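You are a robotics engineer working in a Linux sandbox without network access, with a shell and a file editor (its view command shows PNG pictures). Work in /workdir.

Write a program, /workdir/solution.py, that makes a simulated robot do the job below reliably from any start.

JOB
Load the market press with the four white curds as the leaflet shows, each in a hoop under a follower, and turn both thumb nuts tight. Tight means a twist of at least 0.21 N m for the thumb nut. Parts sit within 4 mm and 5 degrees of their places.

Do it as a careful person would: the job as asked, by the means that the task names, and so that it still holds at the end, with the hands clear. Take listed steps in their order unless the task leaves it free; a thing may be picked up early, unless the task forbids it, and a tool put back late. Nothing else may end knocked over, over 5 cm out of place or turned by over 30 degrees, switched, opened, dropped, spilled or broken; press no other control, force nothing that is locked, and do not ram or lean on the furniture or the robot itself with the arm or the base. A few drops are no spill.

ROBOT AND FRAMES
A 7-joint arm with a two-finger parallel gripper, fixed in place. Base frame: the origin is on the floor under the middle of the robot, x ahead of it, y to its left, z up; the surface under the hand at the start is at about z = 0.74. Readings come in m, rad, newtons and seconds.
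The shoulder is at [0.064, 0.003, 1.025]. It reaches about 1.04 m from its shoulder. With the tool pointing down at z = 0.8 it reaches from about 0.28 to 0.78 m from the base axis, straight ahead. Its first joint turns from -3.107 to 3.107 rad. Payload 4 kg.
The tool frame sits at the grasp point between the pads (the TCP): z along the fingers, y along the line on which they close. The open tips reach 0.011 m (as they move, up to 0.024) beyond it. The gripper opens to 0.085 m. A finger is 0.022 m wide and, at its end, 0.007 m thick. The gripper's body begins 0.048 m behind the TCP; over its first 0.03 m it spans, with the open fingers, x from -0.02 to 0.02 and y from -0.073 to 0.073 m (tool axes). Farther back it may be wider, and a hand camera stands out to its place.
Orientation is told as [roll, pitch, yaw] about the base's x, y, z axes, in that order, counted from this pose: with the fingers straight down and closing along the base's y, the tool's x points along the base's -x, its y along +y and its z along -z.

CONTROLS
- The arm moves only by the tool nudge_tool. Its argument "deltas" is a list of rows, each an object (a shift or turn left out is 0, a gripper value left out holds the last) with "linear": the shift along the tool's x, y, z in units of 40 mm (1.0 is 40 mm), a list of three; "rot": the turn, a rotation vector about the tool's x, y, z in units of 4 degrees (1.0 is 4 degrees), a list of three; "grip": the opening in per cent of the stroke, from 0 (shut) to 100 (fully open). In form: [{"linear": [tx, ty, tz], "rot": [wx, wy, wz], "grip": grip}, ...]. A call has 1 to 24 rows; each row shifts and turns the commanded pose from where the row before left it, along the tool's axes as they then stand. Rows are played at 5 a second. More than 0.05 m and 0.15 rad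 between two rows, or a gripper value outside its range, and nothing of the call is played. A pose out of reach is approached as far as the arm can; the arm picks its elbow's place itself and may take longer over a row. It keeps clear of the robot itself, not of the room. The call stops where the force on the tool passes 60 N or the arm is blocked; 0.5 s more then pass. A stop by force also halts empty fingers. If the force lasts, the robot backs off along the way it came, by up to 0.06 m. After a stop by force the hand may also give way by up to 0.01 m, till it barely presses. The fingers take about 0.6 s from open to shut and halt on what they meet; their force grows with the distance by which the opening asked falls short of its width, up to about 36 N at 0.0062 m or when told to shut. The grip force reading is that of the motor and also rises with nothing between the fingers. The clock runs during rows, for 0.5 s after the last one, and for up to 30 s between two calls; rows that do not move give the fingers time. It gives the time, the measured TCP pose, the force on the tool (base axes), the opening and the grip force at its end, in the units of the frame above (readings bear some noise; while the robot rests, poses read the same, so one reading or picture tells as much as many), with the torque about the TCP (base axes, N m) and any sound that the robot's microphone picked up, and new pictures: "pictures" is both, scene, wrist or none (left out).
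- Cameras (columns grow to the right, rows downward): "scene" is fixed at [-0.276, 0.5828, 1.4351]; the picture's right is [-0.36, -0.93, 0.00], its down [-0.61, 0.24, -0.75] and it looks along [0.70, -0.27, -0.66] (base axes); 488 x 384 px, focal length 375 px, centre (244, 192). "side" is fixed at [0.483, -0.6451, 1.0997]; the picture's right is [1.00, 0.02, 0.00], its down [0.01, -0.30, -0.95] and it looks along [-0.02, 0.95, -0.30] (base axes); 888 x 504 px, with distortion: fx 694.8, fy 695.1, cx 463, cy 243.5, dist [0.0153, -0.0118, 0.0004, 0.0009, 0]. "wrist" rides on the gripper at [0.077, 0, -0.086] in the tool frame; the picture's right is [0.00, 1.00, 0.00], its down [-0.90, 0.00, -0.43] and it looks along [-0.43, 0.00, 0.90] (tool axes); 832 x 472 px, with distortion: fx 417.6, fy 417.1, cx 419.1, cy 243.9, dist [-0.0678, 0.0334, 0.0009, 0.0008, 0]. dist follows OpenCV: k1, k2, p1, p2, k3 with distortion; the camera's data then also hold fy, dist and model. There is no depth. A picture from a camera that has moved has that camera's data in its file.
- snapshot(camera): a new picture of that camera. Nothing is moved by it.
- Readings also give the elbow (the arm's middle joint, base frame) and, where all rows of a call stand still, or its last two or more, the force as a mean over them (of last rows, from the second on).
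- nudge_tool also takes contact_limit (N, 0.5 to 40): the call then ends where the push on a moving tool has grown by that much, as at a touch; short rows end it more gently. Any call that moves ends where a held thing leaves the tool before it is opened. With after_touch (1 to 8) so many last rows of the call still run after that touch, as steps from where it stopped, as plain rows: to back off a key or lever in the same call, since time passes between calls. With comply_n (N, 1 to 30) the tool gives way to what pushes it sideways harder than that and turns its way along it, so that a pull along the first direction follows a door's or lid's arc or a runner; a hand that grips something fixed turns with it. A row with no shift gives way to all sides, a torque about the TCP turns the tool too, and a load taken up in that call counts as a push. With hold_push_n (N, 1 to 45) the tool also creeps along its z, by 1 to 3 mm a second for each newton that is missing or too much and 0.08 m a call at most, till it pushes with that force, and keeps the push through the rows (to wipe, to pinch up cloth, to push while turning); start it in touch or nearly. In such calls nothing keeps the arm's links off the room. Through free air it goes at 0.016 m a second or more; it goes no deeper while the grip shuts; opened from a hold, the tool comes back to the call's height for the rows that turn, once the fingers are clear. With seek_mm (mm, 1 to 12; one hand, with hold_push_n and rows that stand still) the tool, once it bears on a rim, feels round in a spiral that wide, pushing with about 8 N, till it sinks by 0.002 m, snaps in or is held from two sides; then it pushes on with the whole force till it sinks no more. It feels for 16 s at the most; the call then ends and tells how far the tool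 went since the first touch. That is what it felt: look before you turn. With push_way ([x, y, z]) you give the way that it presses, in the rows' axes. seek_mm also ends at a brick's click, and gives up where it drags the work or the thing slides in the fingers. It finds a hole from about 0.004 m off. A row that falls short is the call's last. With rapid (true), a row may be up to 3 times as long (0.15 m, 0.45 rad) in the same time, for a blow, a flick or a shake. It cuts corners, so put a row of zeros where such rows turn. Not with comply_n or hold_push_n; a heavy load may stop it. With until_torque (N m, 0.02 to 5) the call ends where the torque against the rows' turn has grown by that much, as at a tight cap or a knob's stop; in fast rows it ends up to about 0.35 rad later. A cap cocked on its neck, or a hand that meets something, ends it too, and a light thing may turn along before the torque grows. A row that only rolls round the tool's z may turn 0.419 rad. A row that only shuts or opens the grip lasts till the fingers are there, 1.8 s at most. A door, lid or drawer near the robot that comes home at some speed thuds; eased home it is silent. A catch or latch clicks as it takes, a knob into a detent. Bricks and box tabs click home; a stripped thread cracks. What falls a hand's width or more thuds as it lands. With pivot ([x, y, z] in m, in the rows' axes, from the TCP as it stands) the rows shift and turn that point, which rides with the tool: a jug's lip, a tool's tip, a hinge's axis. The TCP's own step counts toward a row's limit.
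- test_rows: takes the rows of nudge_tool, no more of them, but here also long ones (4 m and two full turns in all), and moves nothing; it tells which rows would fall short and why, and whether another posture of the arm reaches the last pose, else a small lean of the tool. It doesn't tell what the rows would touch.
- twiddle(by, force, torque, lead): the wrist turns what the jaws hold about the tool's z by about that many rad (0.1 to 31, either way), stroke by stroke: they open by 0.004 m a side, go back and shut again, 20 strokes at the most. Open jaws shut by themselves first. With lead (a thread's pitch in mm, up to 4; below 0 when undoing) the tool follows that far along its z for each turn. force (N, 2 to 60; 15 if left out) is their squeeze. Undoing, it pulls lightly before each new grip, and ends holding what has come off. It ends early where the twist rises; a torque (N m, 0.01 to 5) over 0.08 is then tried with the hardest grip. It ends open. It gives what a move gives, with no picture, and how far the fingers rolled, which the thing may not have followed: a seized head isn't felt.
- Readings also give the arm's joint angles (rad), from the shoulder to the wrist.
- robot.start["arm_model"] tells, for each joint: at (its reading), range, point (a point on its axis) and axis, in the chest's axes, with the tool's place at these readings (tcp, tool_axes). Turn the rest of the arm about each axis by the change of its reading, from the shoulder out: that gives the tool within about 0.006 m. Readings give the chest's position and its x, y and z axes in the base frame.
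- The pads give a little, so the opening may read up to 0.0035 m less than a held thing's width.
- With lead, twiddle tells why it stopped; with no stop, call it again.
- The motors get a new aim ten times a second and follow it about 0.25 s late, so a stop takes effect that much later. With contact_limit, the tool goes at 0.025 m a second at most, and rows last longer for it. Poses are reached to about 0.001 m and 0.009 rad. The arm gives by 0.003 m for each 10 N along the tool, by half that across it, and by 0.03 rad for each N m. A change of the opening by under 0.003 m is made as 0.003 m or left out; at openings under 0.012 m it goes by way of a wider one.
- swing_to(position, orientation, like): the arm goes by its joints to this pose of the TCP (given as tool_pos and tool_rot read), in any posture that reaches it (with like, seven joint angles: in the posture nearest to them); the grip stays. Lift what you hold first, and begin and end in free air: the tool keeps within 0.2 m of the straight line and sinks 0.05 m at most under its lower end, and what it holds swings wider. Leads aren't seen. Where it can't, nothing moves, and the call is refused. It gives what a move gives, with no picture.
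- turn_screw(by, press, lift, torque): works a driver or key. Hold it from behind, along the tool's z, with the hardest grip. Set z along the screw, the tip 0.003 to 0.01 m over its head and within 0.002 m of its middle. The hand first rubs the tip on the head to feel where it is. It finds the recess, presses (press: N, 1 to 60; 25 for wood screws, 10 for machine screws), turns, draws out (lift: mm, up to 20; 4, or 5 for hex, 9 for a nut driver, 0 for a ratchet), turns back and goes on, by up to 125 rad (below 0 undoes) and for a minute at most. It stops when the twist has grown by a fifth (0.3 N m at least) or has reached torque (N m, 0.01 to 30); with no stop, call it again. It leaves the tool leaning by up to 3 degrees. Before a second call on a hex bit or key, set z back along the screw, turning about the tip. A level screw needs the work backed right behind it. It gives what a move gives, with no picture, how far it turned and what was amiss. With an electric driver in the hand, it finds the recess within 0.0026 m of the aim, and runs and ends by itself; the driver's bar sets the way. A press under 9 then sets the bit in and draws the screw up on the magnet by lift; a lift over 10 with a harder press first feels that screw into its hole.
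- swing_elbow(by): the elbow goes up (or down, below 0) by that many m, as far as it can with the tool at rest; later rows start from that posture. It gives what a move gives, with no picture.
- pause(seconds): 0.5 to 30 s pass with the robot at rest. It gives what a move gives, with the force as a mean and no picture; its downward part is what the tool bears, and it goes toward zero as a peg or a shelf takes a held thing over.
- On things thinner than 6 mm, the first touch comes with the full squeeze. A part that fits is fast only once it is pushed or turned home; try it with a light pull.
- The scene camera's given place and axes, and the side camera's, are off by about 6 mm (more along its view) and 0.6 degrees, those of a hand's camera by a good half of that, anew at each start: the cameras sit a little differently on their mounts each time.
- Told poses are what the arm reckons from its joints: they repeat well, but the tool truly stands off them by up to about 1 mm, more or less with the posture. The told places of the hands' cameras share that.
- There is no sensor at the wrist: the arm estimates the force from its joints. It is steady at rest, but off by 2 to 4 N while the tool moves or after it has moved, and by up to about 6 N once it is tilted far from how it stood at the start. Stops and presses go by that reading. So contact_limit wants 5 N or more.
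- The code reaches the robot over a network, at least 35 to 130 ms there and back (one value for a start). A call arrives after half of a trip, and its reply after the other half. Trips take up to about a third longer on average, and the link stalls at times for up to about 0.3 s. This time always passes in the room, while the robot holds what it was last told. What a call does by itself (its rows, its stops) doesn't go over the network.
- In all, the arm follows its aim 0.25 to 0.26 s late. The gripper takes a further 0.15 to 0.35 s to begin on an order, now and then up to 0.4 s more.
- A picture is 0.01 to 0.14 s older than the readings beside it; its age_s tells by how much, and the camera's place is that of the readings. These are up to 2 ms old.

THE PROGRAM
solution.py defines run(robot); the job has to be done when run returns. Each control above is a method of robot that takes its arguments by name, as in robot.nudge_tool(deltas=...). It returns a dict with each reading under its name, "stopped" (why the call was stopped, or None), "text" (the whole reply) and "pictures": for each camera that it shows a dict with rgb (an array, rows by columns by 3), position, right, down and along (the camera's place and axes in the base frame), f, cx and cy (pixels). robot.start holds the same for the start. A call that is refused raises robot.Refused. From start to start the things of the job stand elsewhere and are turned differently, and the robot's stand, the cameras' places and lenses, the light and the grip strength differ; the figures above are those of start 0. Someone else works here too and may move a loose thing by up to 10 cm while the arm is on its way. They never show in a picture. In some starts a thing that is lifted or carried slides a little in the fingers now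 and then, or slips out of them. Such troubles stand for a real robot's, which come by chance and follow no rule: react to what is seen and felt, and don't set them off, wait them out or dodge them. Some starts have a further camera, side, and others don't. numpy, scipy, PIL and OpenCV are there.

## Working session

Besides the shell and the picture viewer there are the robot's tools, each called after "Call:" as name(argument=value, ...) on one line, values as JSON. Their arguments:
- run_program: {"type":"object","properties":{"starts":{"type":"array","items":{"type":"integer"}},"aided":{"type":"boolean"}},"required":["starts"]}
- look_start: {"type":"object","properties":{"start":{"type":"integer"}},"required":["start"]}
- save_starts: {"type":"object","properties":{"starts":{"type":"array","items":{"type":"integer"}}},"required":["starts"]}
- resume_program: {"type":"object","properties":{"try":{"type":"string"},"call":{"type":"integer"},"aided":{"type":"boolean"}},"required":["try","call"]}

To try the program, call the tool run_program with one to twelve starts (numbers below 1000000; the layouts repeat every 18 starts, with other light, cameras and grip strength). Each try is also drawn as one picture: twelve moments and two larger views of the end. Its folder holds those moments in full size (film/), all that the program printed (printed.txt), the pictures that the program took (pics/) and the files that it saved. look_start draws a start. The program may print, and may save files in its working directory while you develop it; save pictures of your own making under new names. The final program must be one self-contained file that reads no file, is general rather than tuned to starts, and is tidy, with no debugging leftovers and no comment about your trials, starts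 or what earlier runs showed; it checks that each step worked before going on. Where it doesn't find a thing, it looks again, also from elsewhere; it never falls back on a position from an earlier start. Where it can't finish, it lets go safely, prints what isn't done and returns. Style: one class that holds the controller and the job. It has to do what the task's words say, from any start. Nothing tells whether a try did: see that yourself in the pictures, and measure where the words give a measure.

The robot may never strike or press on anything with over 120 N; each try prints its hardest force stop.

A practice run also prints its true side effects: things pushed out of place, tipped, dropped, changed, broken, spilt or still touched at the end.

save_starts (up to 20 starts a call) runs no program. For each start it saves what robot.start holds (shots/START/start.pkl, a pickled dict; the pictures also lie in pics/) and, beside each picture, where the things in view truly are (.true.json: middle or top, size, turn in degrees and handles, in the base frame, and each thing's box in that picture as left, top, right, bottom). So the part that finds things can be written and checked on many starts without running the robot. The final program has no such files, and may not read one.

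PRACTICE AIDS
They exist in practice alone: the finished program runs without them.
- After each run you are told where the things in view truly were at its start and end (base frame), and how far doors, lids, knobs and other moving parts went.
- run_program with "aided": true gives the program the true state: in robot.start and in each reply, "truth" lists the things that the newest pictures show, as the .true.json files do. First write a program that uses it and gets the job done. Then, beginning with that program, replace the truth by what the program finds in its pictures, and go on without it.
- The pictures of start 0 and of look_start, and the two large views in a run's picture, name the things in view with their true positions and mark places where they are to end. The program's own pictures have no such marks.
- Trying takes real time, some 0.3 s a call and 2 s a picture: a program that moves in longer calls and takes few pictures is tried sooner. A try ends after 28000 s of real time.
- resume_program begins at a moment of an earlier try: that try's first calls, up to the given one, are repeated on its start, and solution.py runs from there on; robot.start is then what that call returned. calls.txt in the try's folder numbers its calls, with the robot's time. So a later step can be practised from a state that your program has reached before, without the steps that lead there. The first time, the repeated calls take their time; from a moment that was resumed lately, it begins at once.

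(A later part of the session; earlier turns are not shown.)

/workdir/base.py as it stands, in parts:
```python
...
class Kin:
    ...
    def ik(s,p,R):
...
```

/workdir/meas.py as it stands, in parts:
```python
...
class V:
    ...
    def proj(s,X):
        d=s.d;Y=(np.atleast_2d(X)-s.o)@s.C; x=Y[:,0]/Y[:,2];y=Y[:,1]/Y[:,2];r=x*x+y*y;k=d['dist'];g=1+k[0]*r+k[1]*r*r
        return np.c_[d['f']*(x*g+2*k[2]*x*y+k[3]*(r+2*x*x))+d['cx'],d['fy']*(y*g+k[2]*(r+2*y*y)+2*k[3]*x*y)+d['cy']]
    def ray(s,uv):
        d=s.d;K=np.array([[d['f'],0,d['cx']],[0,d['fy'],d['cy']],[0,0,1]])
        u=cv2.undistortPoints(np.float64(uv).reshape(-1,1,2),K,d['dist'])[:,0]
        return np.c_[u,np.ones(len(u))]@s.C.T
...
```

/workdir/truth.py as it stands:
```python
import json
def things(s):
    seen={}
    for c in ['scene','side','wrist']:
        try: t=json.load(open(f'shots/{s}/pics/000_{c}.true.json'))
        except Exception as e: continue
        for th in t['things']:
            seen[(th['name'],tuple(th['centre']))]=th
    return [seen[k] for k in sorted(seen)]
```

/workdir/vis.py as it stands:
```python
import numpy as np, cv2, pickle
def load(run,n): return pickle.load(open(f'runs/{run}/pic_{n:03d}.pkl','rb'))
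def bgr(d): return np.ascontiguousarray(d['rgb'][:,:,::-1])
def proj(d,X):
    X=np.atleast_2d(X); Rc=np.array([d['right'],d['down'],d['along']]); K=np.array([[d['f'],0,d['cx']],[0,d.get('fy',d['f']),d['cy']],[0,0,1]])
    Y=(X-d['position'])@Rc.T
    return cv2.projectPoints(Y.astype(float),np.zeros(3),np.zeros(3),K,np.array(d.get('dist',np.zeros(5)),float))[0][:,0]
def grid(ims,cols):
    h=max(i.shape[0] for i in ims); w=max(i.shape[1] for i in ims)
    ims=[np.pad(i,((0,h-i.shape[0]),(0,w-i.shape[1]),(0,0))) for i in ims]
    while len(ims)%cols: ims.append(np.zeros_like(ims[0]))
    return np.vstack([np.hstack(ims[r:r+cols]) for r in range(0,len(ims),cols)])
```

View /workdir/v/a.png

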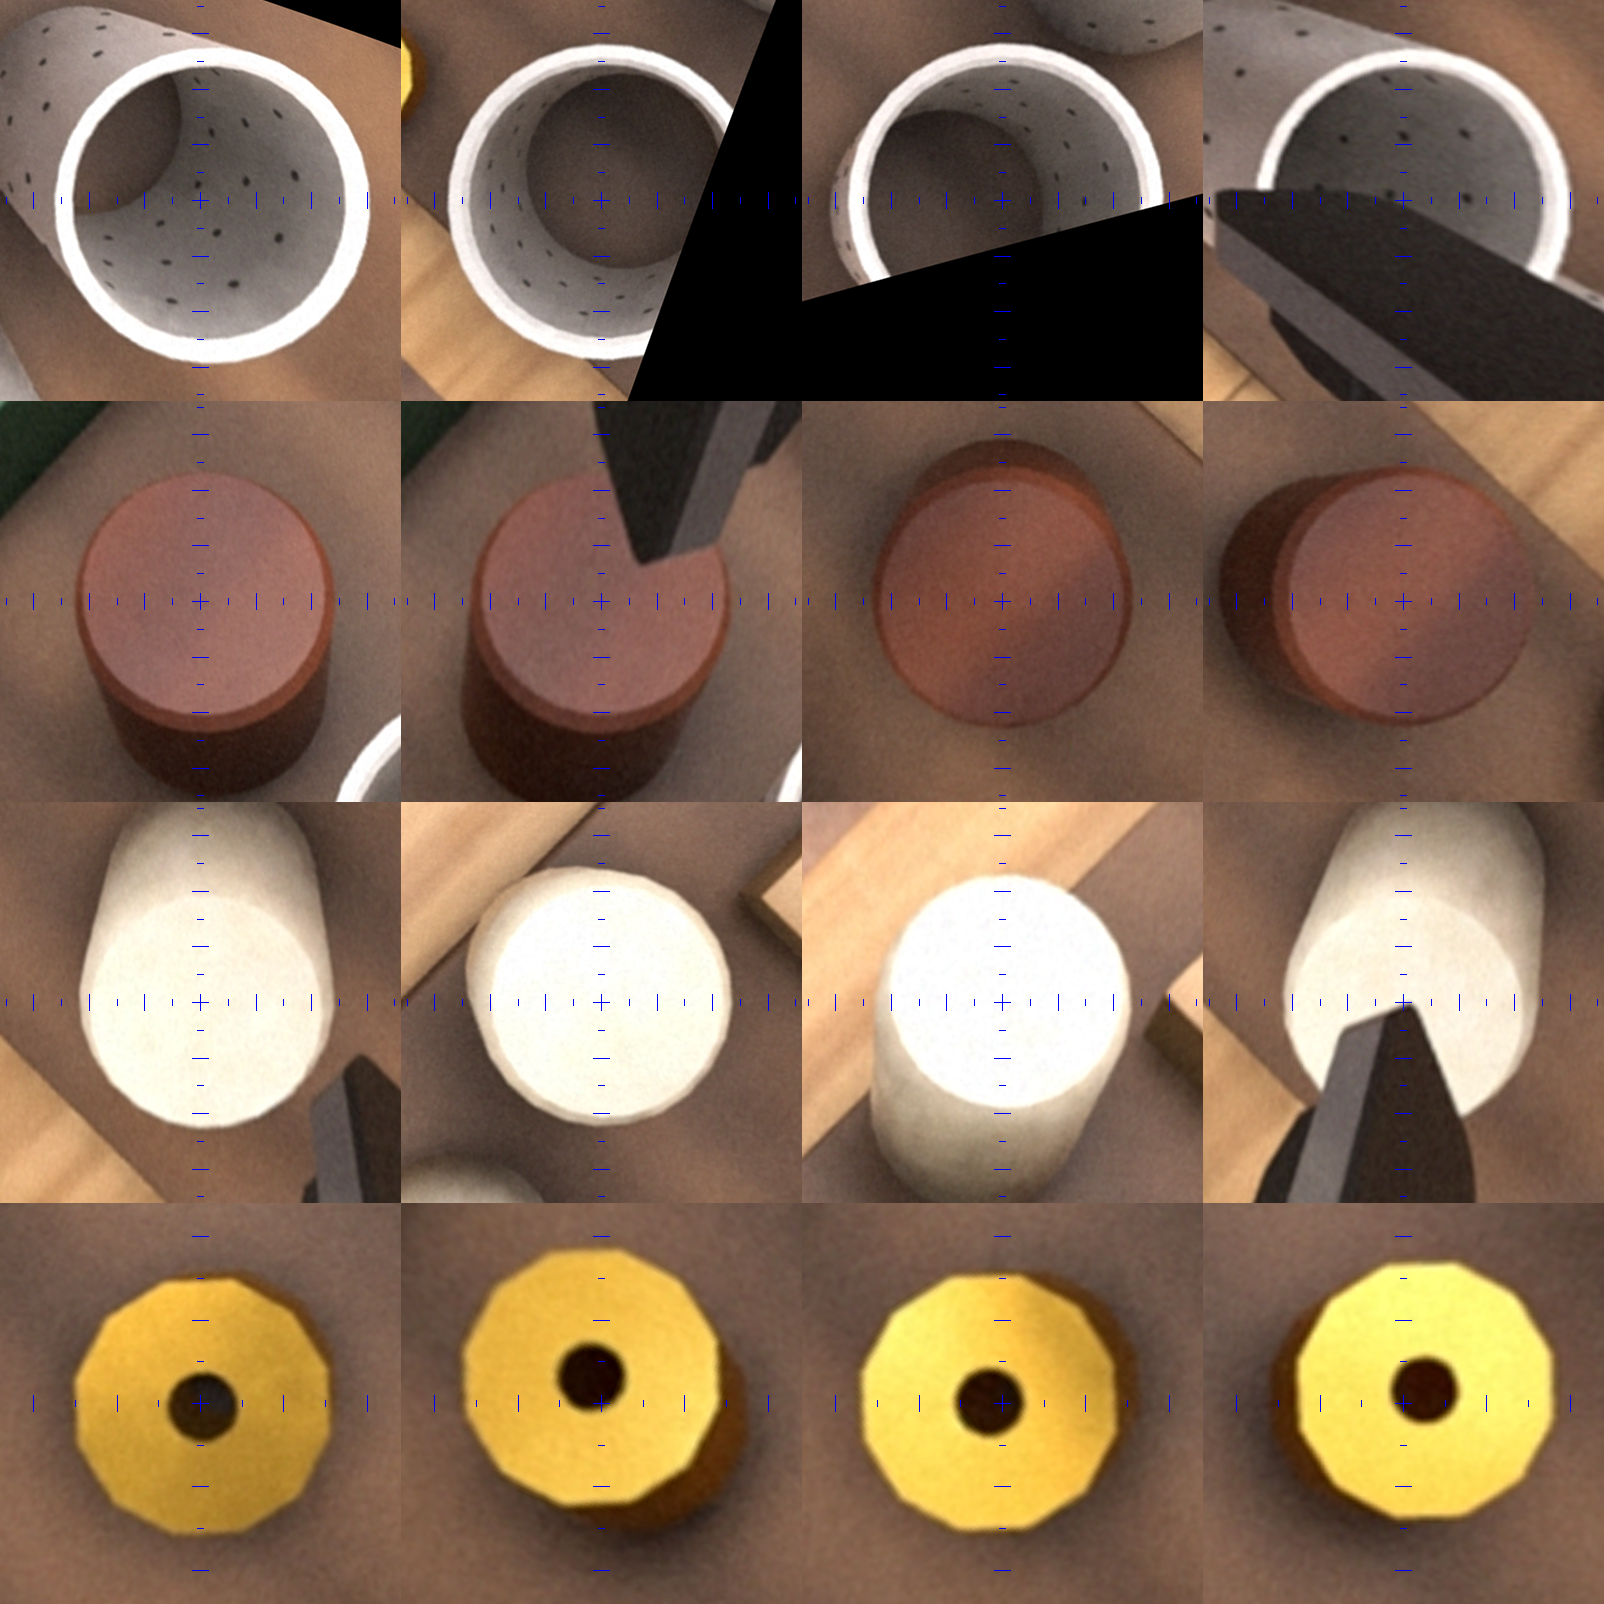

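```bash
cd /workdir; python3 -c "
from meas import *
from truth import things
import json
rows={}
for s in range(18):
    st=pickle.load(open(f'shots/{s}/start.pkl','rb')); d=st['pictures']['wrist']; v=V(d,np.zeros(6))
    im=v.img+1; a=np.log(im[...,0]/im[...,1]); b=np.log(im[...,1]/im[...,2])
    ys,xs=np.mgrid[0:300:4,0:832:4]; r=v.ray(np.c_[xs.ravel(),ys.ravel()]); 
    m=(im[...,1]>60)&(im[...,0]<250)&(b>0.33)&(b<0.8)&(a>0.15)&(a<0.45)
    tab=np.median(im[m],0)
    def f(c): return '(%.2f %.2f %.2f)'%(np.log(c[0]/c[1])-np.log(tab[0]/tab[1]),np.log(c[1]/c[2])-np.log(tab[1]/tab[2]),np.log(c[1]/tab[1]))
    out=[]
    for th in things(s):
        if th['tilt']>0 or th['name'] in('cheese hoop',): continue
        c=np.array(th['centre']); c[2]=th['foot_top_z'][1] if th['name']!='press stand' else 0.745
        u=v.proj(c)[0].astype(int)
        if 5<u[0]<826 and 5<u[1]<300 and sum(o.startswith(th['name'][-4:]) for o in out)<1: out.append(th['name'][-4:]+f(np.median(im[u[1]-4:u[1]+5,u[0]-4:u[0]+5].reshape(-1,3),0)))
    print(s,tab.round(),'%.2f %.2f'%(np.log(tab[0]/tab[1]),np.log(tab[1]/tab[2])),' '.join(out))
"
```

```text
0 [223. 168. 117.] 0.28 0.36 tand(-0.23 -0.38 0.11) curd(-0.29 -0.36 0.42)
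1 [176. 137.  96.] 0.25 0.36 
2 [162. 128.  90.] 0.24 0.35 tand(-0.26 -0.41 0.28)  bar(-0.58 -0.21 0.13) ower(0.05 -0.31 -0.38)
3 [141. 110.  77.] 0.25 0.36 tand(-0.11 -0.27 -0.26) ower(0.07 -0.29 -0.49)
4 [94. 71. 50.] 0.28 0.35  bar(-0.70 -0.22 0.86)
5 [158. 123.  86.] 0.25 0.35 tand(-0.24 -0.37 0.31) ower(0.17 -0.20 -0.36)
6 [165. 130.  90.] 0.24 0.37 lank(-0.02 -0.02 0.06) tand(-0.26 -0.40 0.12) curd(-0.24 -0.31 0.50)
7 [162. 126.  90.] 0.25 0.34 tand(-0.27 -0.41 0.60) ower(0.13 -0.23 -0.28)
8 [195. 153. 107.] 0.24 0.36 tand(-0.25 -0.38 0.32) curd(-0.27 -0.35 0.47)
9 [165. 126.  88.] 0.27 0.37 lank(-0.02 -0.05 0.17) tand(-0.25 -0.40 0.43) curd(-0.23 -0.28 0.60) ower(0.26 -0.10 -0.60)
10 [196. 150. 106.] 0.26 0.35 tand(-0.26 -0.40 0.36) ower(0.16 -0.20 -0.27)
11 [156. 119.  81.] 0.28 0.38 lank(-0.01 0.00 0.07) tand(-0.25 -0.38 0.38) curd(-0.23 -0.26 0.57) ower(0.27 -0.07 -0.62)
12 [230. 172. 119.] 0.29 0.36 lank(-0.14 -0.10 0.25) tand(-0.25 -0.38 0.33) curd(-0.29 -0.36 0.40) ower(0.26 -0.08 -0.53)
13 [205. 153. 104.] 0.29 0.38 ower(0.13 -0.19 -0.36)
14 [210. 162. 110.] 0.26 0.38 lank(-0.03 -0.06 0.06) tand(-0.26 -0.38 0.46) curd(-0.26 -0.34 0.46)
15 [199. 156. 110.] 0.24 0.35  bar(-0.55 -0.16 -0.02) ower(0.12 -0.23 -0.49)
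16 [191. 145. 100.] 0.27 0.37  bar(-0.57 -0.15 -0.09) ower(0.21 -0.17 -0.45)
17 [220. 169. 119.] 0.26 0.35 tand(-0.24 -0.37 0.12) curd(-0.26 -0.35 0.42)
```

```bash
cd /workdir; mkdir -p src; cat > src/00_head.py <<'E'
"""Loads the market press as its leaflet shows and tightens both thumb nuts.

All lengths are in metres and all angles in radians. A pose is a pair (position, rotation matrix).
"""
import itertools
from types import SimpleNamespace as Record

import cv2
import numpy as np
from scipy.optimize import least_squares
from scipy.spatial.transform import Rotation

UP = np.array([0.0, 0.0, 1.0])
TOOL_DOWN = np.diag([-1.0, 1.0, -1.0])
STROKE = 0.085
CAMERA_PLACE = np.array([0.077, 0.0, -0.087])

E
cat > src/10_geom.py <<'E'

# ---------------------------------------------------------------- geometry

def spin(vector):
    """Rotation matrix of a rotation vector."""
    return cv2.Rodrigues(np.asarray(vector, float))[0]


def spin_of(matrix):
    """Rotation vector of a rotation matrix."""
    return Rotation.from_matrix(matrix).as_rotvec()


def unit(vectors):
    return vectors / np.maximum(np.linalg.norm(vectors, axis=-1, keepdims=True), 1e-12)


def wrap(angle):
    return (angle + np.pi) % (2 * np.pi) - np.pi


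def turn_between(a, b):
    """Rotation vector of the shortest turn from direction a to direction b."""
    axis = np.cross(a, b)
    return unit(axis) * np.arctan2(np.linalg.norm(axis), np.dot(a, b))


def tilt_of(rot):
    return np.arccos(np.clip(rot[2, 2], -1, 1))


def compose(a, b):
    return a[0] + a[1] @ b[0], a[1] @ b[1]


def invert(pose):
    return -pose[1].T @ pose[0], pose[1].T


def shifted(pose, by):
    return pose[0] + by, pose[1]


def carry(pose, points):
    """Points of the pose's own frame in the outer frame."""
    return points @ pose[1].T + pose[0]


def straight(start, end, step=0.04, turn=0.13):
    """Evenly spaced poses that lead from start to end."""
    vector = spin_of(end[1] @ start[1].T)
    count = int(max(np.linalg.norm(end[0] - start[0]) / step, np.linalg.norm(vector) / turn)) + 1
    return [(start[0] + share * (end[0] - start[0]), spin(share * vector) @ start[1])
            for share in np.arange(1, count + 1) / count]


# ---------------------------------------------------------------- the arm

def measure_arm(start):
    """Shoulder, link lengths and joint ranges from the robot's own model."""
    model = start["arm_model"]
    points = np.array(model["point"])
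    shoulder = np.r_[points[0, :2], points[1, 2]]
    return Record(shoulder=shoulder + start["chest position"], range=np.array(model["range"]),
                  upper=np.linalg.norm(points[3] - shoulder), fore=np.linalg.norm(points[5] - points[3]),
                  hand=np.linalg.norm(model["tcp"] - points[5]))


def posture(arm, pose):
    """Joint angles with the elbow up, or None if the pose is beyond the arm's length."""
    wrist = pose[0] - arm.hand * pose[1][:, 2] - arm.shoulder
    span = np.linalg.norm(wrist)
    if not abs(arm.upper - arm.fore) < span < arm.upper + arm.fore:
        return None
    heading = np.arctan2(wrist[1], wrist[0])
    elbow = np.arccos((span ** 2 - arm.upper ** 2 - arm.fore ** 2) / (2 * arm.upper * arm.fore))
    lift = np.arccos(wrist[2] / span) - np.arctan2(arm.fore * np.sin(elbow), arm.upper + arm.fore * np.cos(elbow))
    rest = spin([0, -lift - elbow, 0]) @ spin(-heading * UP) @ pose[1]
    twist = np.arctan2(rest[1, 2], rest[0, 2])
    bend = np.arccos(np.clip(rest[2, 2], -1, 1))
    roll = np.arctan2(rest[2, 1], -rest[2, 0])
    return np.array([heading, lift, 0.0, elbow, -twist, bend, wrap(np.pi - roll)])


def leeway(arm, pose):
    """How far the joints stay from their ends and from awkward postures; below 0 the pose is unfit."""
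    q = posture(arm, pose)
    if q is None:
        return -1.0
    return min(q[3] - 0.3, arm.range[3, 1] - 0.03 - q[3], 1.3 - abs(q[4]), q[5] - 0.1,
               arm.range[5, 1] - 0.08 - q[5], (arm.range[6, 1] - 0.3 - abs(q[6])) / 2)


def to_polar(arm, pose):
    """Heading, radius, height, the hand's yaw against the heading, and its lean in the heading's axes."""
    x, y = (pose[0] - arm.shoulder)[:2]
    heading = np.arctan2(y, x)
    local = spin(-heading * UP) @ pose[1]
    lean = turn_between(-UP, local[:, 2])
    level = spin(-lean) @ local
    return np.array([heading, np.hypot(x, y), pose[0][2], np.arctan2(level[1, 0], level[0, 0]), *lean[:2]])


def from_polar(arm, polar):
    heading, radius, height, yaw, lean_x, lean_y = polar
    about = spin(heading * UP)
    place = np.r_[arm.shoulder[:2], height] + radius * about[:, 0]
    return place, about @ spin([lean_x, lean_y, 0]) @ spin((yaw + np.pi) * UP) @ TOOL_DOWN


def arc(arm, start, end):
    """Poses from start to end round the robot, with the last joint kept off its ends."""
    a, b = to_polar(arm, start), to_polar(arm, end)
    length = np.hypot(max(a[1], b[1]) * (b[0] - a[0]), np.linalg.norm(b[1:3] - a[1:3]))
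    angle = np.hypot(b[0] - a[0] + b[3] - a[3], np.linalg.norm(b[4:] - a[4:])) + 0.5 * abs(b[0] - a[0])
    count = int(max(length / 0.04, angle / 0.13)) + 1
    return [from_polar(arm, a + (b - a) * share) for share in np.arange(1, count + 1) / count]

E
cat src/00_head.py src/10_geom.py > t_geom.py; python3 -c "
from t_geom import *
import base,pickle
np.set_printoptions(suppress=True,precision=3)
st=pickle.load(open('shots/0/start.pkl','rb')); K=base.Kin(st); arm=measure_arm(st); print(arm)
for pol in [(0.3,0.5,0.9,0.5,0.1,-0.3),(-0.6,0.4,0.8,-2,-0.3,0.2),(0.0,0.48,1.15,0,0,-0.3)]:
    P=from_polar(arm,pol); q,e=K.ik(*P); print(q,posture(arm,P),to_polar(arm,P),P[1][:,2],P[1][:,0])
"
python3 -c "
from meas import *
def tri(obs):
    A=0;b=0
    for v,uv in obs:
        r=v.ray(uv)[0]; r/=np.linalg.norm(r); P=np.eye(3)-np.outer(r,r); A=A+P; b=b+P@v.o
    return np.linalg.solve(A,b)
import json
from PIL import Image
def ld(n):
    d={k:np.array(x) if isinstance(x,list) else x for k,x in json.load(open(f'runs/002_start0/pics/{n}_wrist.json')).items()}; d['rgb']=np.array(Image.open(f'runs/002_start0/pics/{n}_wrist.png').convert('RGB')); return V(d)
a=ld('004')
def f(x,y): return (831-(x+0.5)/1.7+0.5,471-(y+0.5)/1.7+0.5)
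def onz(v,uv,z): r=v.ray(uv)[0]; return v.o+r*(z-v.o[2])/r[2]
BL=onz(a,f(480,463),0.745);BR=onz(a,f(1112,623),0.745); print(BL*1000,BR*1000,np.linalg.norm(BL-BR)*1000)
e=(BR-BL)/np.linalg.norm(BR-BL)
r=a.ray(f(1301,89))[0]; TR=a.o+r*((BR-a.o)@e)/(r@e); print(TR*1000,(TR-BR)*1000,np.linalg.norm(TR-BR)*1000)
"
```

```text
namespace(shoulder=array([0.06 , 0.   , 1.025]), range=array([[-3.054,  3.054],
       [-2.199,  2.199],
       [-3.054,  3.054],
       [ 0.035,  2.531],
       [-3.054,  3.054],
       [-2.042,  2.042],
       [-3.054,  3.054]]), upper=np.float64(0.42097293262156416), fore=np.float64(0.3144329181240412), hand=np.float64(0.30950117931923943))
[ 0.223  0.436  0.     1.875 -0.233  0.55   0.759] [ 0.226  0.436  0.     1.875 -0.232  0.549  0.755] [ 0.3  0.5  0.9  0.5  0.1 -0.3] [ 0.253  0.181 -0.95 ] [0.657 0.689 0.306]
[-0.408  0.725  0.     1.766  0.317  0.935 -2.417] [-0.405  0.725  0.     1.767  0.316  0.935 -2.42 ] [-0.6  0.4  0.8 -2.  -0.3  0.2] [-0.327 -0.132 -0.936] [-0.798 -0.492  0.348]
[-0.003  0.177  0.     1.372 -0.001  1.293  0.004] [ 0.     0.177  0.     1.373 -0.     1.292  0.   ] [ 0.    0.48  1.15 -0.    0.   -0.3 ] [ 0.296  0.    -0.955] [ 0.955 -0.     0.296]
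[544.97 594.38 745.  ] [746.85 225.49 745.  ] 420.5230536982553
[ 874.37  295.27 1007.  ] [127.52  69.79 262.  ] 299.62928486792504
```

```bash
cd /workdir; cat > gather.py <<'E'

import pickle, time, os
class Job:
    def __init__(self, robot):
        self.robot=robot; self.arm=measure_arm(robot.start); self.log=open('log.txt','w'); self.n=0
        self.note(robot.start); self.aim=self.pose
    def say(s,*a): print(*a,file=s.log,flush=True)
    def note(self,reply):
        self.reply=reply
        self.pose=(np.array(reply['tool_pos']),Rotation.from_euler('xyz',reply['tool_rot']).as_matrix()@TOOL_DOWN)
        self.gap=reply['finger_gap']
    def follow(self,poses,**k):
        for first in range(0,len(poses),24):
            rows=[]
            for pose in poses[first:first+24]:
                shift,turn=compose(invert(self.aim),pose)
                rows.append({'linear':(shift/0.04).tolist(),'rot':(np.degrees(spin_of(turn))/4).tolist()}); self.aim=pose
            self.note(self.robot.nudge_tool(deltas=rows,**k))
            e=self.pose[0]-self.aim[0]; r=spin_of(self.pose[1]@self.aim[1].T)
            self.say('move',len(rows),np.round(self.aim[0],3),np.round(e*1000,1),np.round(r*1000),self.reply['stopped'],self.reply['joint angles'],self.reply['time_s'],round(time.time()%10000,1))
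            if np.linalg.norm(e)>0.008 or np.linalg.norm(r)>0.04:
                self.say(self.reply['text']); self.aim=self.pose; return False
        return True
    def swing(self,pose):
        self.note(self.robot.swing_to(position=pose[0].tolist(),orientation=Rotation.from_matrix(pose[1]@TOOL_DOWN).as_euler('xyz').tolist(),like=posture(self.arm,pose).tolist())); self.aim=pose
        self.say('swing',self.reply['joint angles'],self.reply['time_s'],np.round((self.pose[0]-pose[0])*1000,1),round(time.time()%10000,1))
    def travel(self,pose):
        ok=self.follow(arc(self.arm,self.aim,pose))
        if abs(self.reply['joint angles'][2])>0.4:
            self.note(self.robot.swing_elbow(by=0.2)); self.say('elbow',self.reply['joint angles'],self.reply['time_s'],np.round((self.pose[0]-pose[0])*1000,1))
        return ok
    def snap(self,tag):
        pic=self.robot.snapshot(camera='wrist')['pictures']['wrist']; d=dict(pic); d.update(p=self.pose[0],R=self.pose[1],gap=self.gap,tag=tag)
        pickle.dump(d,open('pic_%03d.pkl'%self.n,'wb')); self.n+=1
    def gaze(self,target,side,yaw=0.,height=1.04):
        heading,radius=to_polar(self.arm,(target,TOOL_DOWN))[:2]
        for lean in np.arange(0,0.8,0.1):
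            rot=from_polar(self.arm,[heading,radius,0,yaw,0,-lean])[1]
            sight=rot@np.array([-0.33,side,1.0]); eye=rot@CAMERA_PLACE
            place=target-eye+sight*(height+eye[2]-target[2])/sight[2]
            if leeway(self.arm,(place,rot))>0.1: return place,rot
def run(robot):
    j=Job(robot); arm=j.arm; T=robot.start['truth']; pickle.dump(T,open('truth.pkl','wb'))
    j.follow(straight(j.aim,shifted(j.aim,UP*(1.1-j.aim[0][2]))))
    heads=[-0.6,0.05,0.7,1.35]
    if to_polar(arm,j.aim)[0]>0.4: heads=heads[::-1]
    for k,h in enumerate(heads):
        pose=from_polar(arm,[h,0.55,1.17,0,0,-0.3])
        if k==0: j.swing(pose)
        else: j.travel(pose)
        j.snap('survey')
    c=np.array([t['centre'] for t in T if t['name']=='press stand'][0])
    for yaw in [-1.9,-0.6,0.6,1.9]:
        j.travel(j.gaze(c,0,yaw,1.08)); j.snap('stand')
    T=[t for t in T if t['name']!='press stand']
    T.sort(key=lambda t:-np.arctan2(t['centre'][1],t['centre'][0]))
    seen=set()
    for t in T:
        if t['tilt']==0 and t['name'] in seen and t['name']!='drain plank': continue
        if t['tilt']==0: seen.add(t['name'])
        p=np.array(t['centre'])
        for side in [-0.33,0.33]:
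            j.travel(j.gaze(p,side)); j.snap(t)
        if np.linalg.norm((p-c)[:2])>0.26:
            hi=j.gaze(p,0); lo=j.gaze(p,0,0,0.87)
            if lo is not None and hi[0][0]<0.62 and np.linalg.norm(hi[0][:2]-c[:2])>0.24:
                j.travel(hi); j.follow(straight(hi,lo)); j.snap(t); j.follow(straight(j.aim,hi))
E
cat src/00_head.py src/10_geom.py gather.py > solution.py
```

```text
(no output)
```

Call:
run_program(starts=[3,8,16,12], aided=true)

```text
start 3: the program ran to its end; ended at 115 s after 89 calls; force stops 0; side effects: none; picture: runs/005_start3/film.png
truly, at the start (base frame, m): press stand middle [0.461, -0.074, 0.85], turned -61.0 degrees; drain plank middle [0.544, -0.401, 0.76], turned -176.0 degrees; cheese hoop middle [0.519, 0.349, 0.777], turned -147.0 degrees; white curd middle [0.313, -0.277, 0.769], turned -26.0 degrees; wooden follower middle [0.57, 0.127, 0.762], turned 40.0 degrees; cheese hoop middle [0.434, 0.323, 0.777], turned -90.0 degrees; white curd middle [0.297, -0.401, 0.769], turned 143.0 degrees; wooden follower middle [0.255, 0.376, 0.761], turned -169.0 degrees; drain plank middle [0.426, -0.483, 0.76], turned 5.0 degrees; cheese hoop middle [0.572, 0.242, 0.774], turned 78.0 degrees; white curd middle [0.402, -0.306, 0.769], turned 8.0 degrees; wooden follower middle [0.367, 0.139, 0.765], turned 156.0 degrees; cheese hoop middle [0.434, 0.235, 0.777], turned -90.0 degrees; white curd middle [0.573, -0.304, 0.766], turned -27.0 degrees; wooden follower middle [0.348, 0.235, 0.765], turned -90.0 degrees; pressing bar middle [0.251, 0.174, 0.758], turned 100.0 degrees
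truly, at the end (base frame, m): press stand middle [0.461, -0.074, 0.85], turned -61.0 degrees; drain plank middle [0.544, -0.401, 0.76], turned -176.0 degrees; cheese hoop middle [0.519, 0.349, 0.777], turned -147.0 degrees; white curd middle [0.313, -0.277, 0.769], turned -26.0 degrees; wooden follower middle [0.57, 0.127, 0.762], turned 40.0 degrees; cheese hoop middle [0.434, 0.323, 0.777], turned -90.0 degrees; white curd middle [0.297, -0.401, 0.769], turned 143.0 degrees; wooden follower middle [0.255, 0.376, 0.761], turned -169.0 degrees; drain plank middle [0.426, -0.483, 0.76], turned 5.0 degrees; cheese hoop middle [0.572, 0.242, 0.774], turned 78.0 degrees; white curd middle [0.402, -0.306, 0.769], turned 8.0 degrees; wooden follower middle [0.367, 0.139, 0.765], turned 156.0 degrees; cheese hoop middle [0.434, 0.235, 0.777], turned -90.0 degrees; white curd middle [0.573, -0.304, 0.766], turned -27.0 degrees; wooden follower middle [0.348, 0.235, 0.765], turned -90.0 degrees; pressing bar middle [0.251, 0.174, 0.758], turned 100.0 degrees

start 8: the program ran to its end; ended at 101 s after 76 calls; force stops 0; side effects: none; picture: runs/005_start8/film.png
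truly, at the start (base frame, m): press stand middle [0.454, 0.308, 0.85], turned 43.0 degrees; drain plank middle [0.684, 0.037, 0.76], turned 45.0 degrees; cheese hoop middle [0.266, 0.647, 0.777], turned 27.0 degrees; white curd middle [0.478, 0.006, 0.764], turned 63.0 degrees; wooden follower middle [0.359, 0.509, 0.765], turned 38.0 degrees; cheese hoop middle [0.152, 0.601, 0.777], turned 93.0 degrees; white curd middle [0.588, 0.078, 0.769], turned -45.0 degrees; wooden follower middle [0.32, 0.402, 0.762], turned -149.0 degrees; drain plank middle [0.812, 0.038, 0.76], turned 47.0 degrees; cheese hoop middle [0.292, 0.56, 0.777], turned -49.0 degrees; white curd middle [0.63, 0.204, 0.765], turned 58.0 degrees; wooden follower middle [0.219, 0.381, 0.765], turned -49.0 degrees; cheese hoop middle [0.227, 0.504, 0.777], turned -49.0 degrees; white curd middle [0.704, 0.247, 0.765], turned -105.0 degrees; wooden follower middle [0.15, 0.445, 0.765], turned 42.0 degrees; pressing bar middle [0.107, 0.401, 0.76], turned -49.0 degrees
truly, at the end (base frame, m): press stand middle [0.454, 0.308, 0.85], turned 43.0 degrees; drain plank middle [0.684, 0.037, 0.76], turned 45.0 degrees; cheese hoop middle [0.266, 0.647, 0.777], turned 27.0 degrees; white curd middle [0.478, 0.006, 0.764], turned 63.0 degrees; wooden follower middle [0.359, 0.509, 0.765], turned 38.0 degrees; cheese hoop middle [0.152, 0.601, 0.777], turned 93.0 degrees; white curd middle [0.588, 0.078, 0.769], turned -45.0 degrees; wooden follower middle [0.32, 0.402, 0.762], turned -149.0 degrees; drain plank middle [0.812, 0.038, 0.76], turned 47.0 degrees; cheese hoop middle [0.292, 0.56, 0.777], turned -49.0 degrees; white curd middle [0.63, 0.204, 0.765], turned 58.0 degrees; wooden follower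 middle [0.219, 0.381, 0.765], turned -49.0 degrees; cheese hoop middle [0.227, 0.504, 0.777], turned -49.0 degrees; white curd middle [0.704, 0.247, 0.765], turned -105.0 degrees; wooden follower middle [0.15, 0.445, 0.765], turned 42.0 degrees; pressing bar middle [0.107, 0.401, 0.76], turned -49.0 degrees

start 16: the program ran to its end; ended at 108 s after 85 calls; force stops 0; side effects: none; picture: runs/005_start16/film.png
truly, at the start (base frame, m): press stand middle [0.367, -0.066, 0.85], turned 113.0 degrees; drain plank middle [0.392, -0.412, 0.76], turned 175.0 degrees; cheese hoop middle [0.546, 0.382, 0.772], turned 151.0 degrees; white curd middle [0.223, -0.279, 0.763], turned -96.0 degrees; wooden follower middle [0.547, 0.12, 0.765], turned 123.0 degrees; cheese hoop middle [0.424, 0.325, 0.777], turned -87.0 degrees; white curd middle [0.359, -0.271, 0.769], turned 152.0 degrees; wooden follower middle [0.434, 0.147, 0.765], turned -90.0 degrees; drain plank middle [0.41, -0.494, 0.76], turned 0.0 degrees; cheese hoop middle [0.547, 0.243, 0.777], turned -120.0 degrees; white curd middle [0.449, -0.31, 0.769], turned -90.0 degrees; wooden follower middle [0.348, 0.147, 0.765], turned -90.0 degrees; cheese hoop middle [0.434, 0.235, 0.777], turned -90.0 degrees; white curd middle [0.572, -0.282, 0.766], turned 128.0 degrees; wooden follower middle [0.348, 0.235, 0.765], turned -90.0 degrees; pressing bar middle [0.276, 0.235, 0.76], turned -90.0 degrees
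truly, at the end (base frame, m): press stand middle [0.367, -0.066, 0.85], turned 113.0 degrees; drain plank middle [0.392, -0.412, 0.76], turned 175.0 degrees; cheese hoop middle [0.546, 0.382, 0.772], turned 151.0 degrees; white curd middle [0.223, -0.279, 0.763], turned -96.0 degrees; wooden follower middle [0.547, 0.12, 0.765], turned 123.0 degrees; cheese hoop middle [0.424, 0.325, 0.777], turned -87.0 degrees; white curd middle [0.359, -0.271, 0.769], turned 152.0 degrees; wooden follower middle [0.434, 0.147, 0.765], turned -90.0 degrees; drain plank middle [0.41, -0.494, 0.76], turned 0.0 degrees; cheese hoop middle [0.547, 0.243, 0.777], turned -120.0 degrees; white curd middle [0.449, -0.31, 0.769], turned -90.0 degrees; wooden follower middle [0.348, 0.147, 0.765], turned -90.0 degrees; cheese hoop middle [0.434, 0.235, 0.777], turned -90.0 degrees; white curd middle [0.572, -0.282, 0.766], turned 128.0 degrees; wooden follower middle [0.348, 0.235, 0.765], turned -90.0 degrees; pressing bar middle [0.276, 0.235, 0.76], turned -90.0 degrees

start 12: the program ran to its end; ended at 93 s after 69 calls; force stops 0; side effects: none; picture: runs/005_start12/film.png
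truly, at the start (base frame, m): press stand middle [0.526, -0.137, 0.85], turned 61.0 degrees; drain plank middle [0.452, -0.462, 0.76], turned -3.0 degrees; cheese hoop middle [0.562, 0.265, 0.777], turned -91.0 degrees; white curd middle [0.354, -0.319, 0.769], turned -82.0 degrees; wooden follower middle [0.528, 0.09, 0.765], turned -91.0 degrees; cheese hoop middle [0.476, 0.267, 0.777], turned -91.0 degrees; white curd middle [0.388, -0.388, 0.769], turned 169.0 degrees; wooden follower middle [0.455, 0.099, 0.765], turned -122.0 degrees; drain plank middle [0.496, -0.539, 0.76], turned -3.0 degrees; cheese hoop middle [0.59, 0.174, 0.777], turned 128.0 degrees; white curd middle [0.502, -0.353, 0.769], turned 156.0 degrees; wooden follower middle [0.387, 0.092, 0.765], turned -91.0 degrees; cheese hoop middle [0.474, 0.179, 0.777], turned -91.0 degrees; white curd middle [0.574, -0.371, 0.769], turned -93.0 degrees; wooden follower middle [0.388, 0.18, 0.765], turned -91.0 degrees; pressing bar middle [0.316, 0.181, 0.76], turned -91.0 degrees
truly, at the end (base frame, m): press stand middle [0.526, -0.137, 0.85], turned 61.0 degrees; drain plank middle [0.452, -0.462, 0.76], turned -3.0 degrees; cheese hoop middle [0.562, 0.265, 0.777], turned -91.0 degrees; white curd middle [0.354, -0.319, 0.769], turned -82.0 degrees; wooden follower middle [0.528, 0.09, 0.765], turned -91.0 degrees; cheese hoop middle [0.476, 0.267, 0.777], turned -91.0 degrees; white curd middle [0.388, -0.388, 0.769], turned 169.0 degrees; wooden follower middle [0.455, 0.099, 0.765], turned -122.0 degrees; drain plank middle [0.496, -0.539, 0.76], turned -3.0 degrees; cheese hoop middle [0.59, 0.174, 0.777], turned 128.0 degrees; white curd middle [0.502, -0.353, 0.769], turned 156.0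 degrees; wooden follower middle [0.387, 0.092, 0.765], turned -91.0 degrees; cheese hoop middle [0.474, 0.179, 0.777], turned -91.0 degrees; white curd middle [0.574, -0.371, 0.769], turned -93.0 degrees; wooden follower middle [0.388, 0.18, 0.765], turned -91.0 degrees; pressing bar middle [0.316, 0.181, 0.76], turned -91.0 degrees
```

```bash
cd /workdir; for s in 3 8 16 12; do head -2 runs/005_start$s/log.txt | cut -c1-170; tail -1 runs/005_start$s/log.txt | cut -c1-170; grep -c elbow runs/005_start$s/log.txt; grep -c time_s runs/005_start$s/log.txt; done; grep -B1 -A1 elbow runs/005_start3/log.txt | head -8 | cut -c1-170; python3 -c "
from vis import *
ims=[cv2.resize(bgr(load(f'005_start{s}',n)),None,fx=0.55,fy=0.55,interpolation=cv2.INTER_AREA) for s in [3,12] for n in range(8)]
cv2.imwrite('v/a.png',grid(ims,4))
"
```

```text
move 1 [0.349 0.299 1.1  ] [-0.1 -0.1 -0.1] [-0. -2.  0.] None [0.754, 0.248, -0.061, 1.398, 0.014, 1.497, 2.327] 1.3 662.9
swing [1.353, 0.361, 0.003, 1.059, 0.002, 1.424, 0.005] 8.7 [ 0.   0.3 -0.5] 670.1
move 5 [ 0.435 -0.495  1.04 ] [-0.4 -1.3 -1.5] [ 1.  1. -1.] None [-0.827, 0.719, 0.248, 0.843, -0.171, 1.496, 0.089] 115.3 835.8
4
0
move 2 [ 0.496 -0.022  1.1  ] [-0.2  0.3 -0.2] [ 2. -0.  0.] None [-0.777, 0.782, -1.66, 1.307, 0.808, 1.815, 2.473] 1.0 678.5
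swing [-0.604, 0.358, -0.002, 1.065, 0.0, 1.419, 0.002] 8.8 [ 0.1 -0.  -0.2] 686.0
move 5 [0.521 0.007 1.04 ] [-0.1  0.4 -0.5] [ 0. -2. -2.] None [0.154, 0.372, 0.209, 1.421, -0.077, 1.356, 0.07] 101.2 823.7
3
0
move 3 [0.316 0.339 1.1  ] [-0.2  0.2 -0.1] [ 2. -1.  0.] None [0.827, 0.272, -0.133, 1.368, 0.037, 1.504, 2.183] 1.2 675.9
swing [1.339, 0.361, -0.017, 1.059, 0.012, 1.422, -0.005] 8.3 [ 0.4  0.1 -0.1] 682.0
move 7 [ 0.348 -0.256  1.04 ] [-0.5 -0.8 -0.8] [0. 0. 0.] None [-0.501, 0.199, 0.284, 1.663, -0.058, 1.288, -0.246] 107.7 832.1
4
0
move 3 [ 0.498 -0.218  1.1  ] [-0.2  0.2 -0.2] [-1. -1. -0.] None [-0.101, 0.459, 0.634, 1.157, -0.265, 1.602, -2.468] 1.2 677.1
swing [-0.572, 0.353, 0.051, 1.07, -0.026, 1.414, 0.014] 9.0 [-0.   0.3  0.4] 683.6
move 5 [ 0.488 -0.529  1.04 ] [-2.5  0.3 -0.5] [ 2. -1. -3.] None [-0.859, 0.806, 0.119, 0.677, -0.094, 1.461, 0.04] 93.4 812.3
7
0
move 9 [0.609 0.028 1.17 ] [ 0.2 -0.7 -0.5] [3. 1. 1.] None [0.307, 0.367, 0.445, 1.077, -0.201, 1.433, 0.136] 13.6 681.6
elbow [0.311, 0.367, 0.445, 1.077, -0.199, 1.431, 0.134] 14.4 [ 0.3 -0.3 -0.6]
move 9 [ 0.514 -0.31   1.17 ] [ 0.7 -0.5 -1.2] [ 2. -2.  2.] None [-0.215, 0.389, 0.668, 1.084, -0.305, 1.449, 0.204] 16.9 688.7
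elbow [-0.403, 0.361, 0.335, 1.075, -0.148, 1.424, 0.103] 18.4 [ 0.5 -0.9 -0.7]
move 13 [ 0.447 -0.098  1.08 ] [ 0.   0.2 -1.3] [-1. -2.  0.] None [0.124, 0.218, 0.478, 1.525, -0.099, 1.421, -1.723] 21.6 696.3
elbow [0.12, 0.22, 0.478, 1.524, -0.101, 1.422, -1.717] 22.4 [ 0.2 -0.2 -1.4]
move 11 [ 0.481 -0.093  1.08 ] [ 0.2  0.1 -1.3] [5. 1. 6.] None [-0.035, 0.288, 0.264, 1.417, -0.079, 1.449, -0.48] 25.3 703.0
--
```

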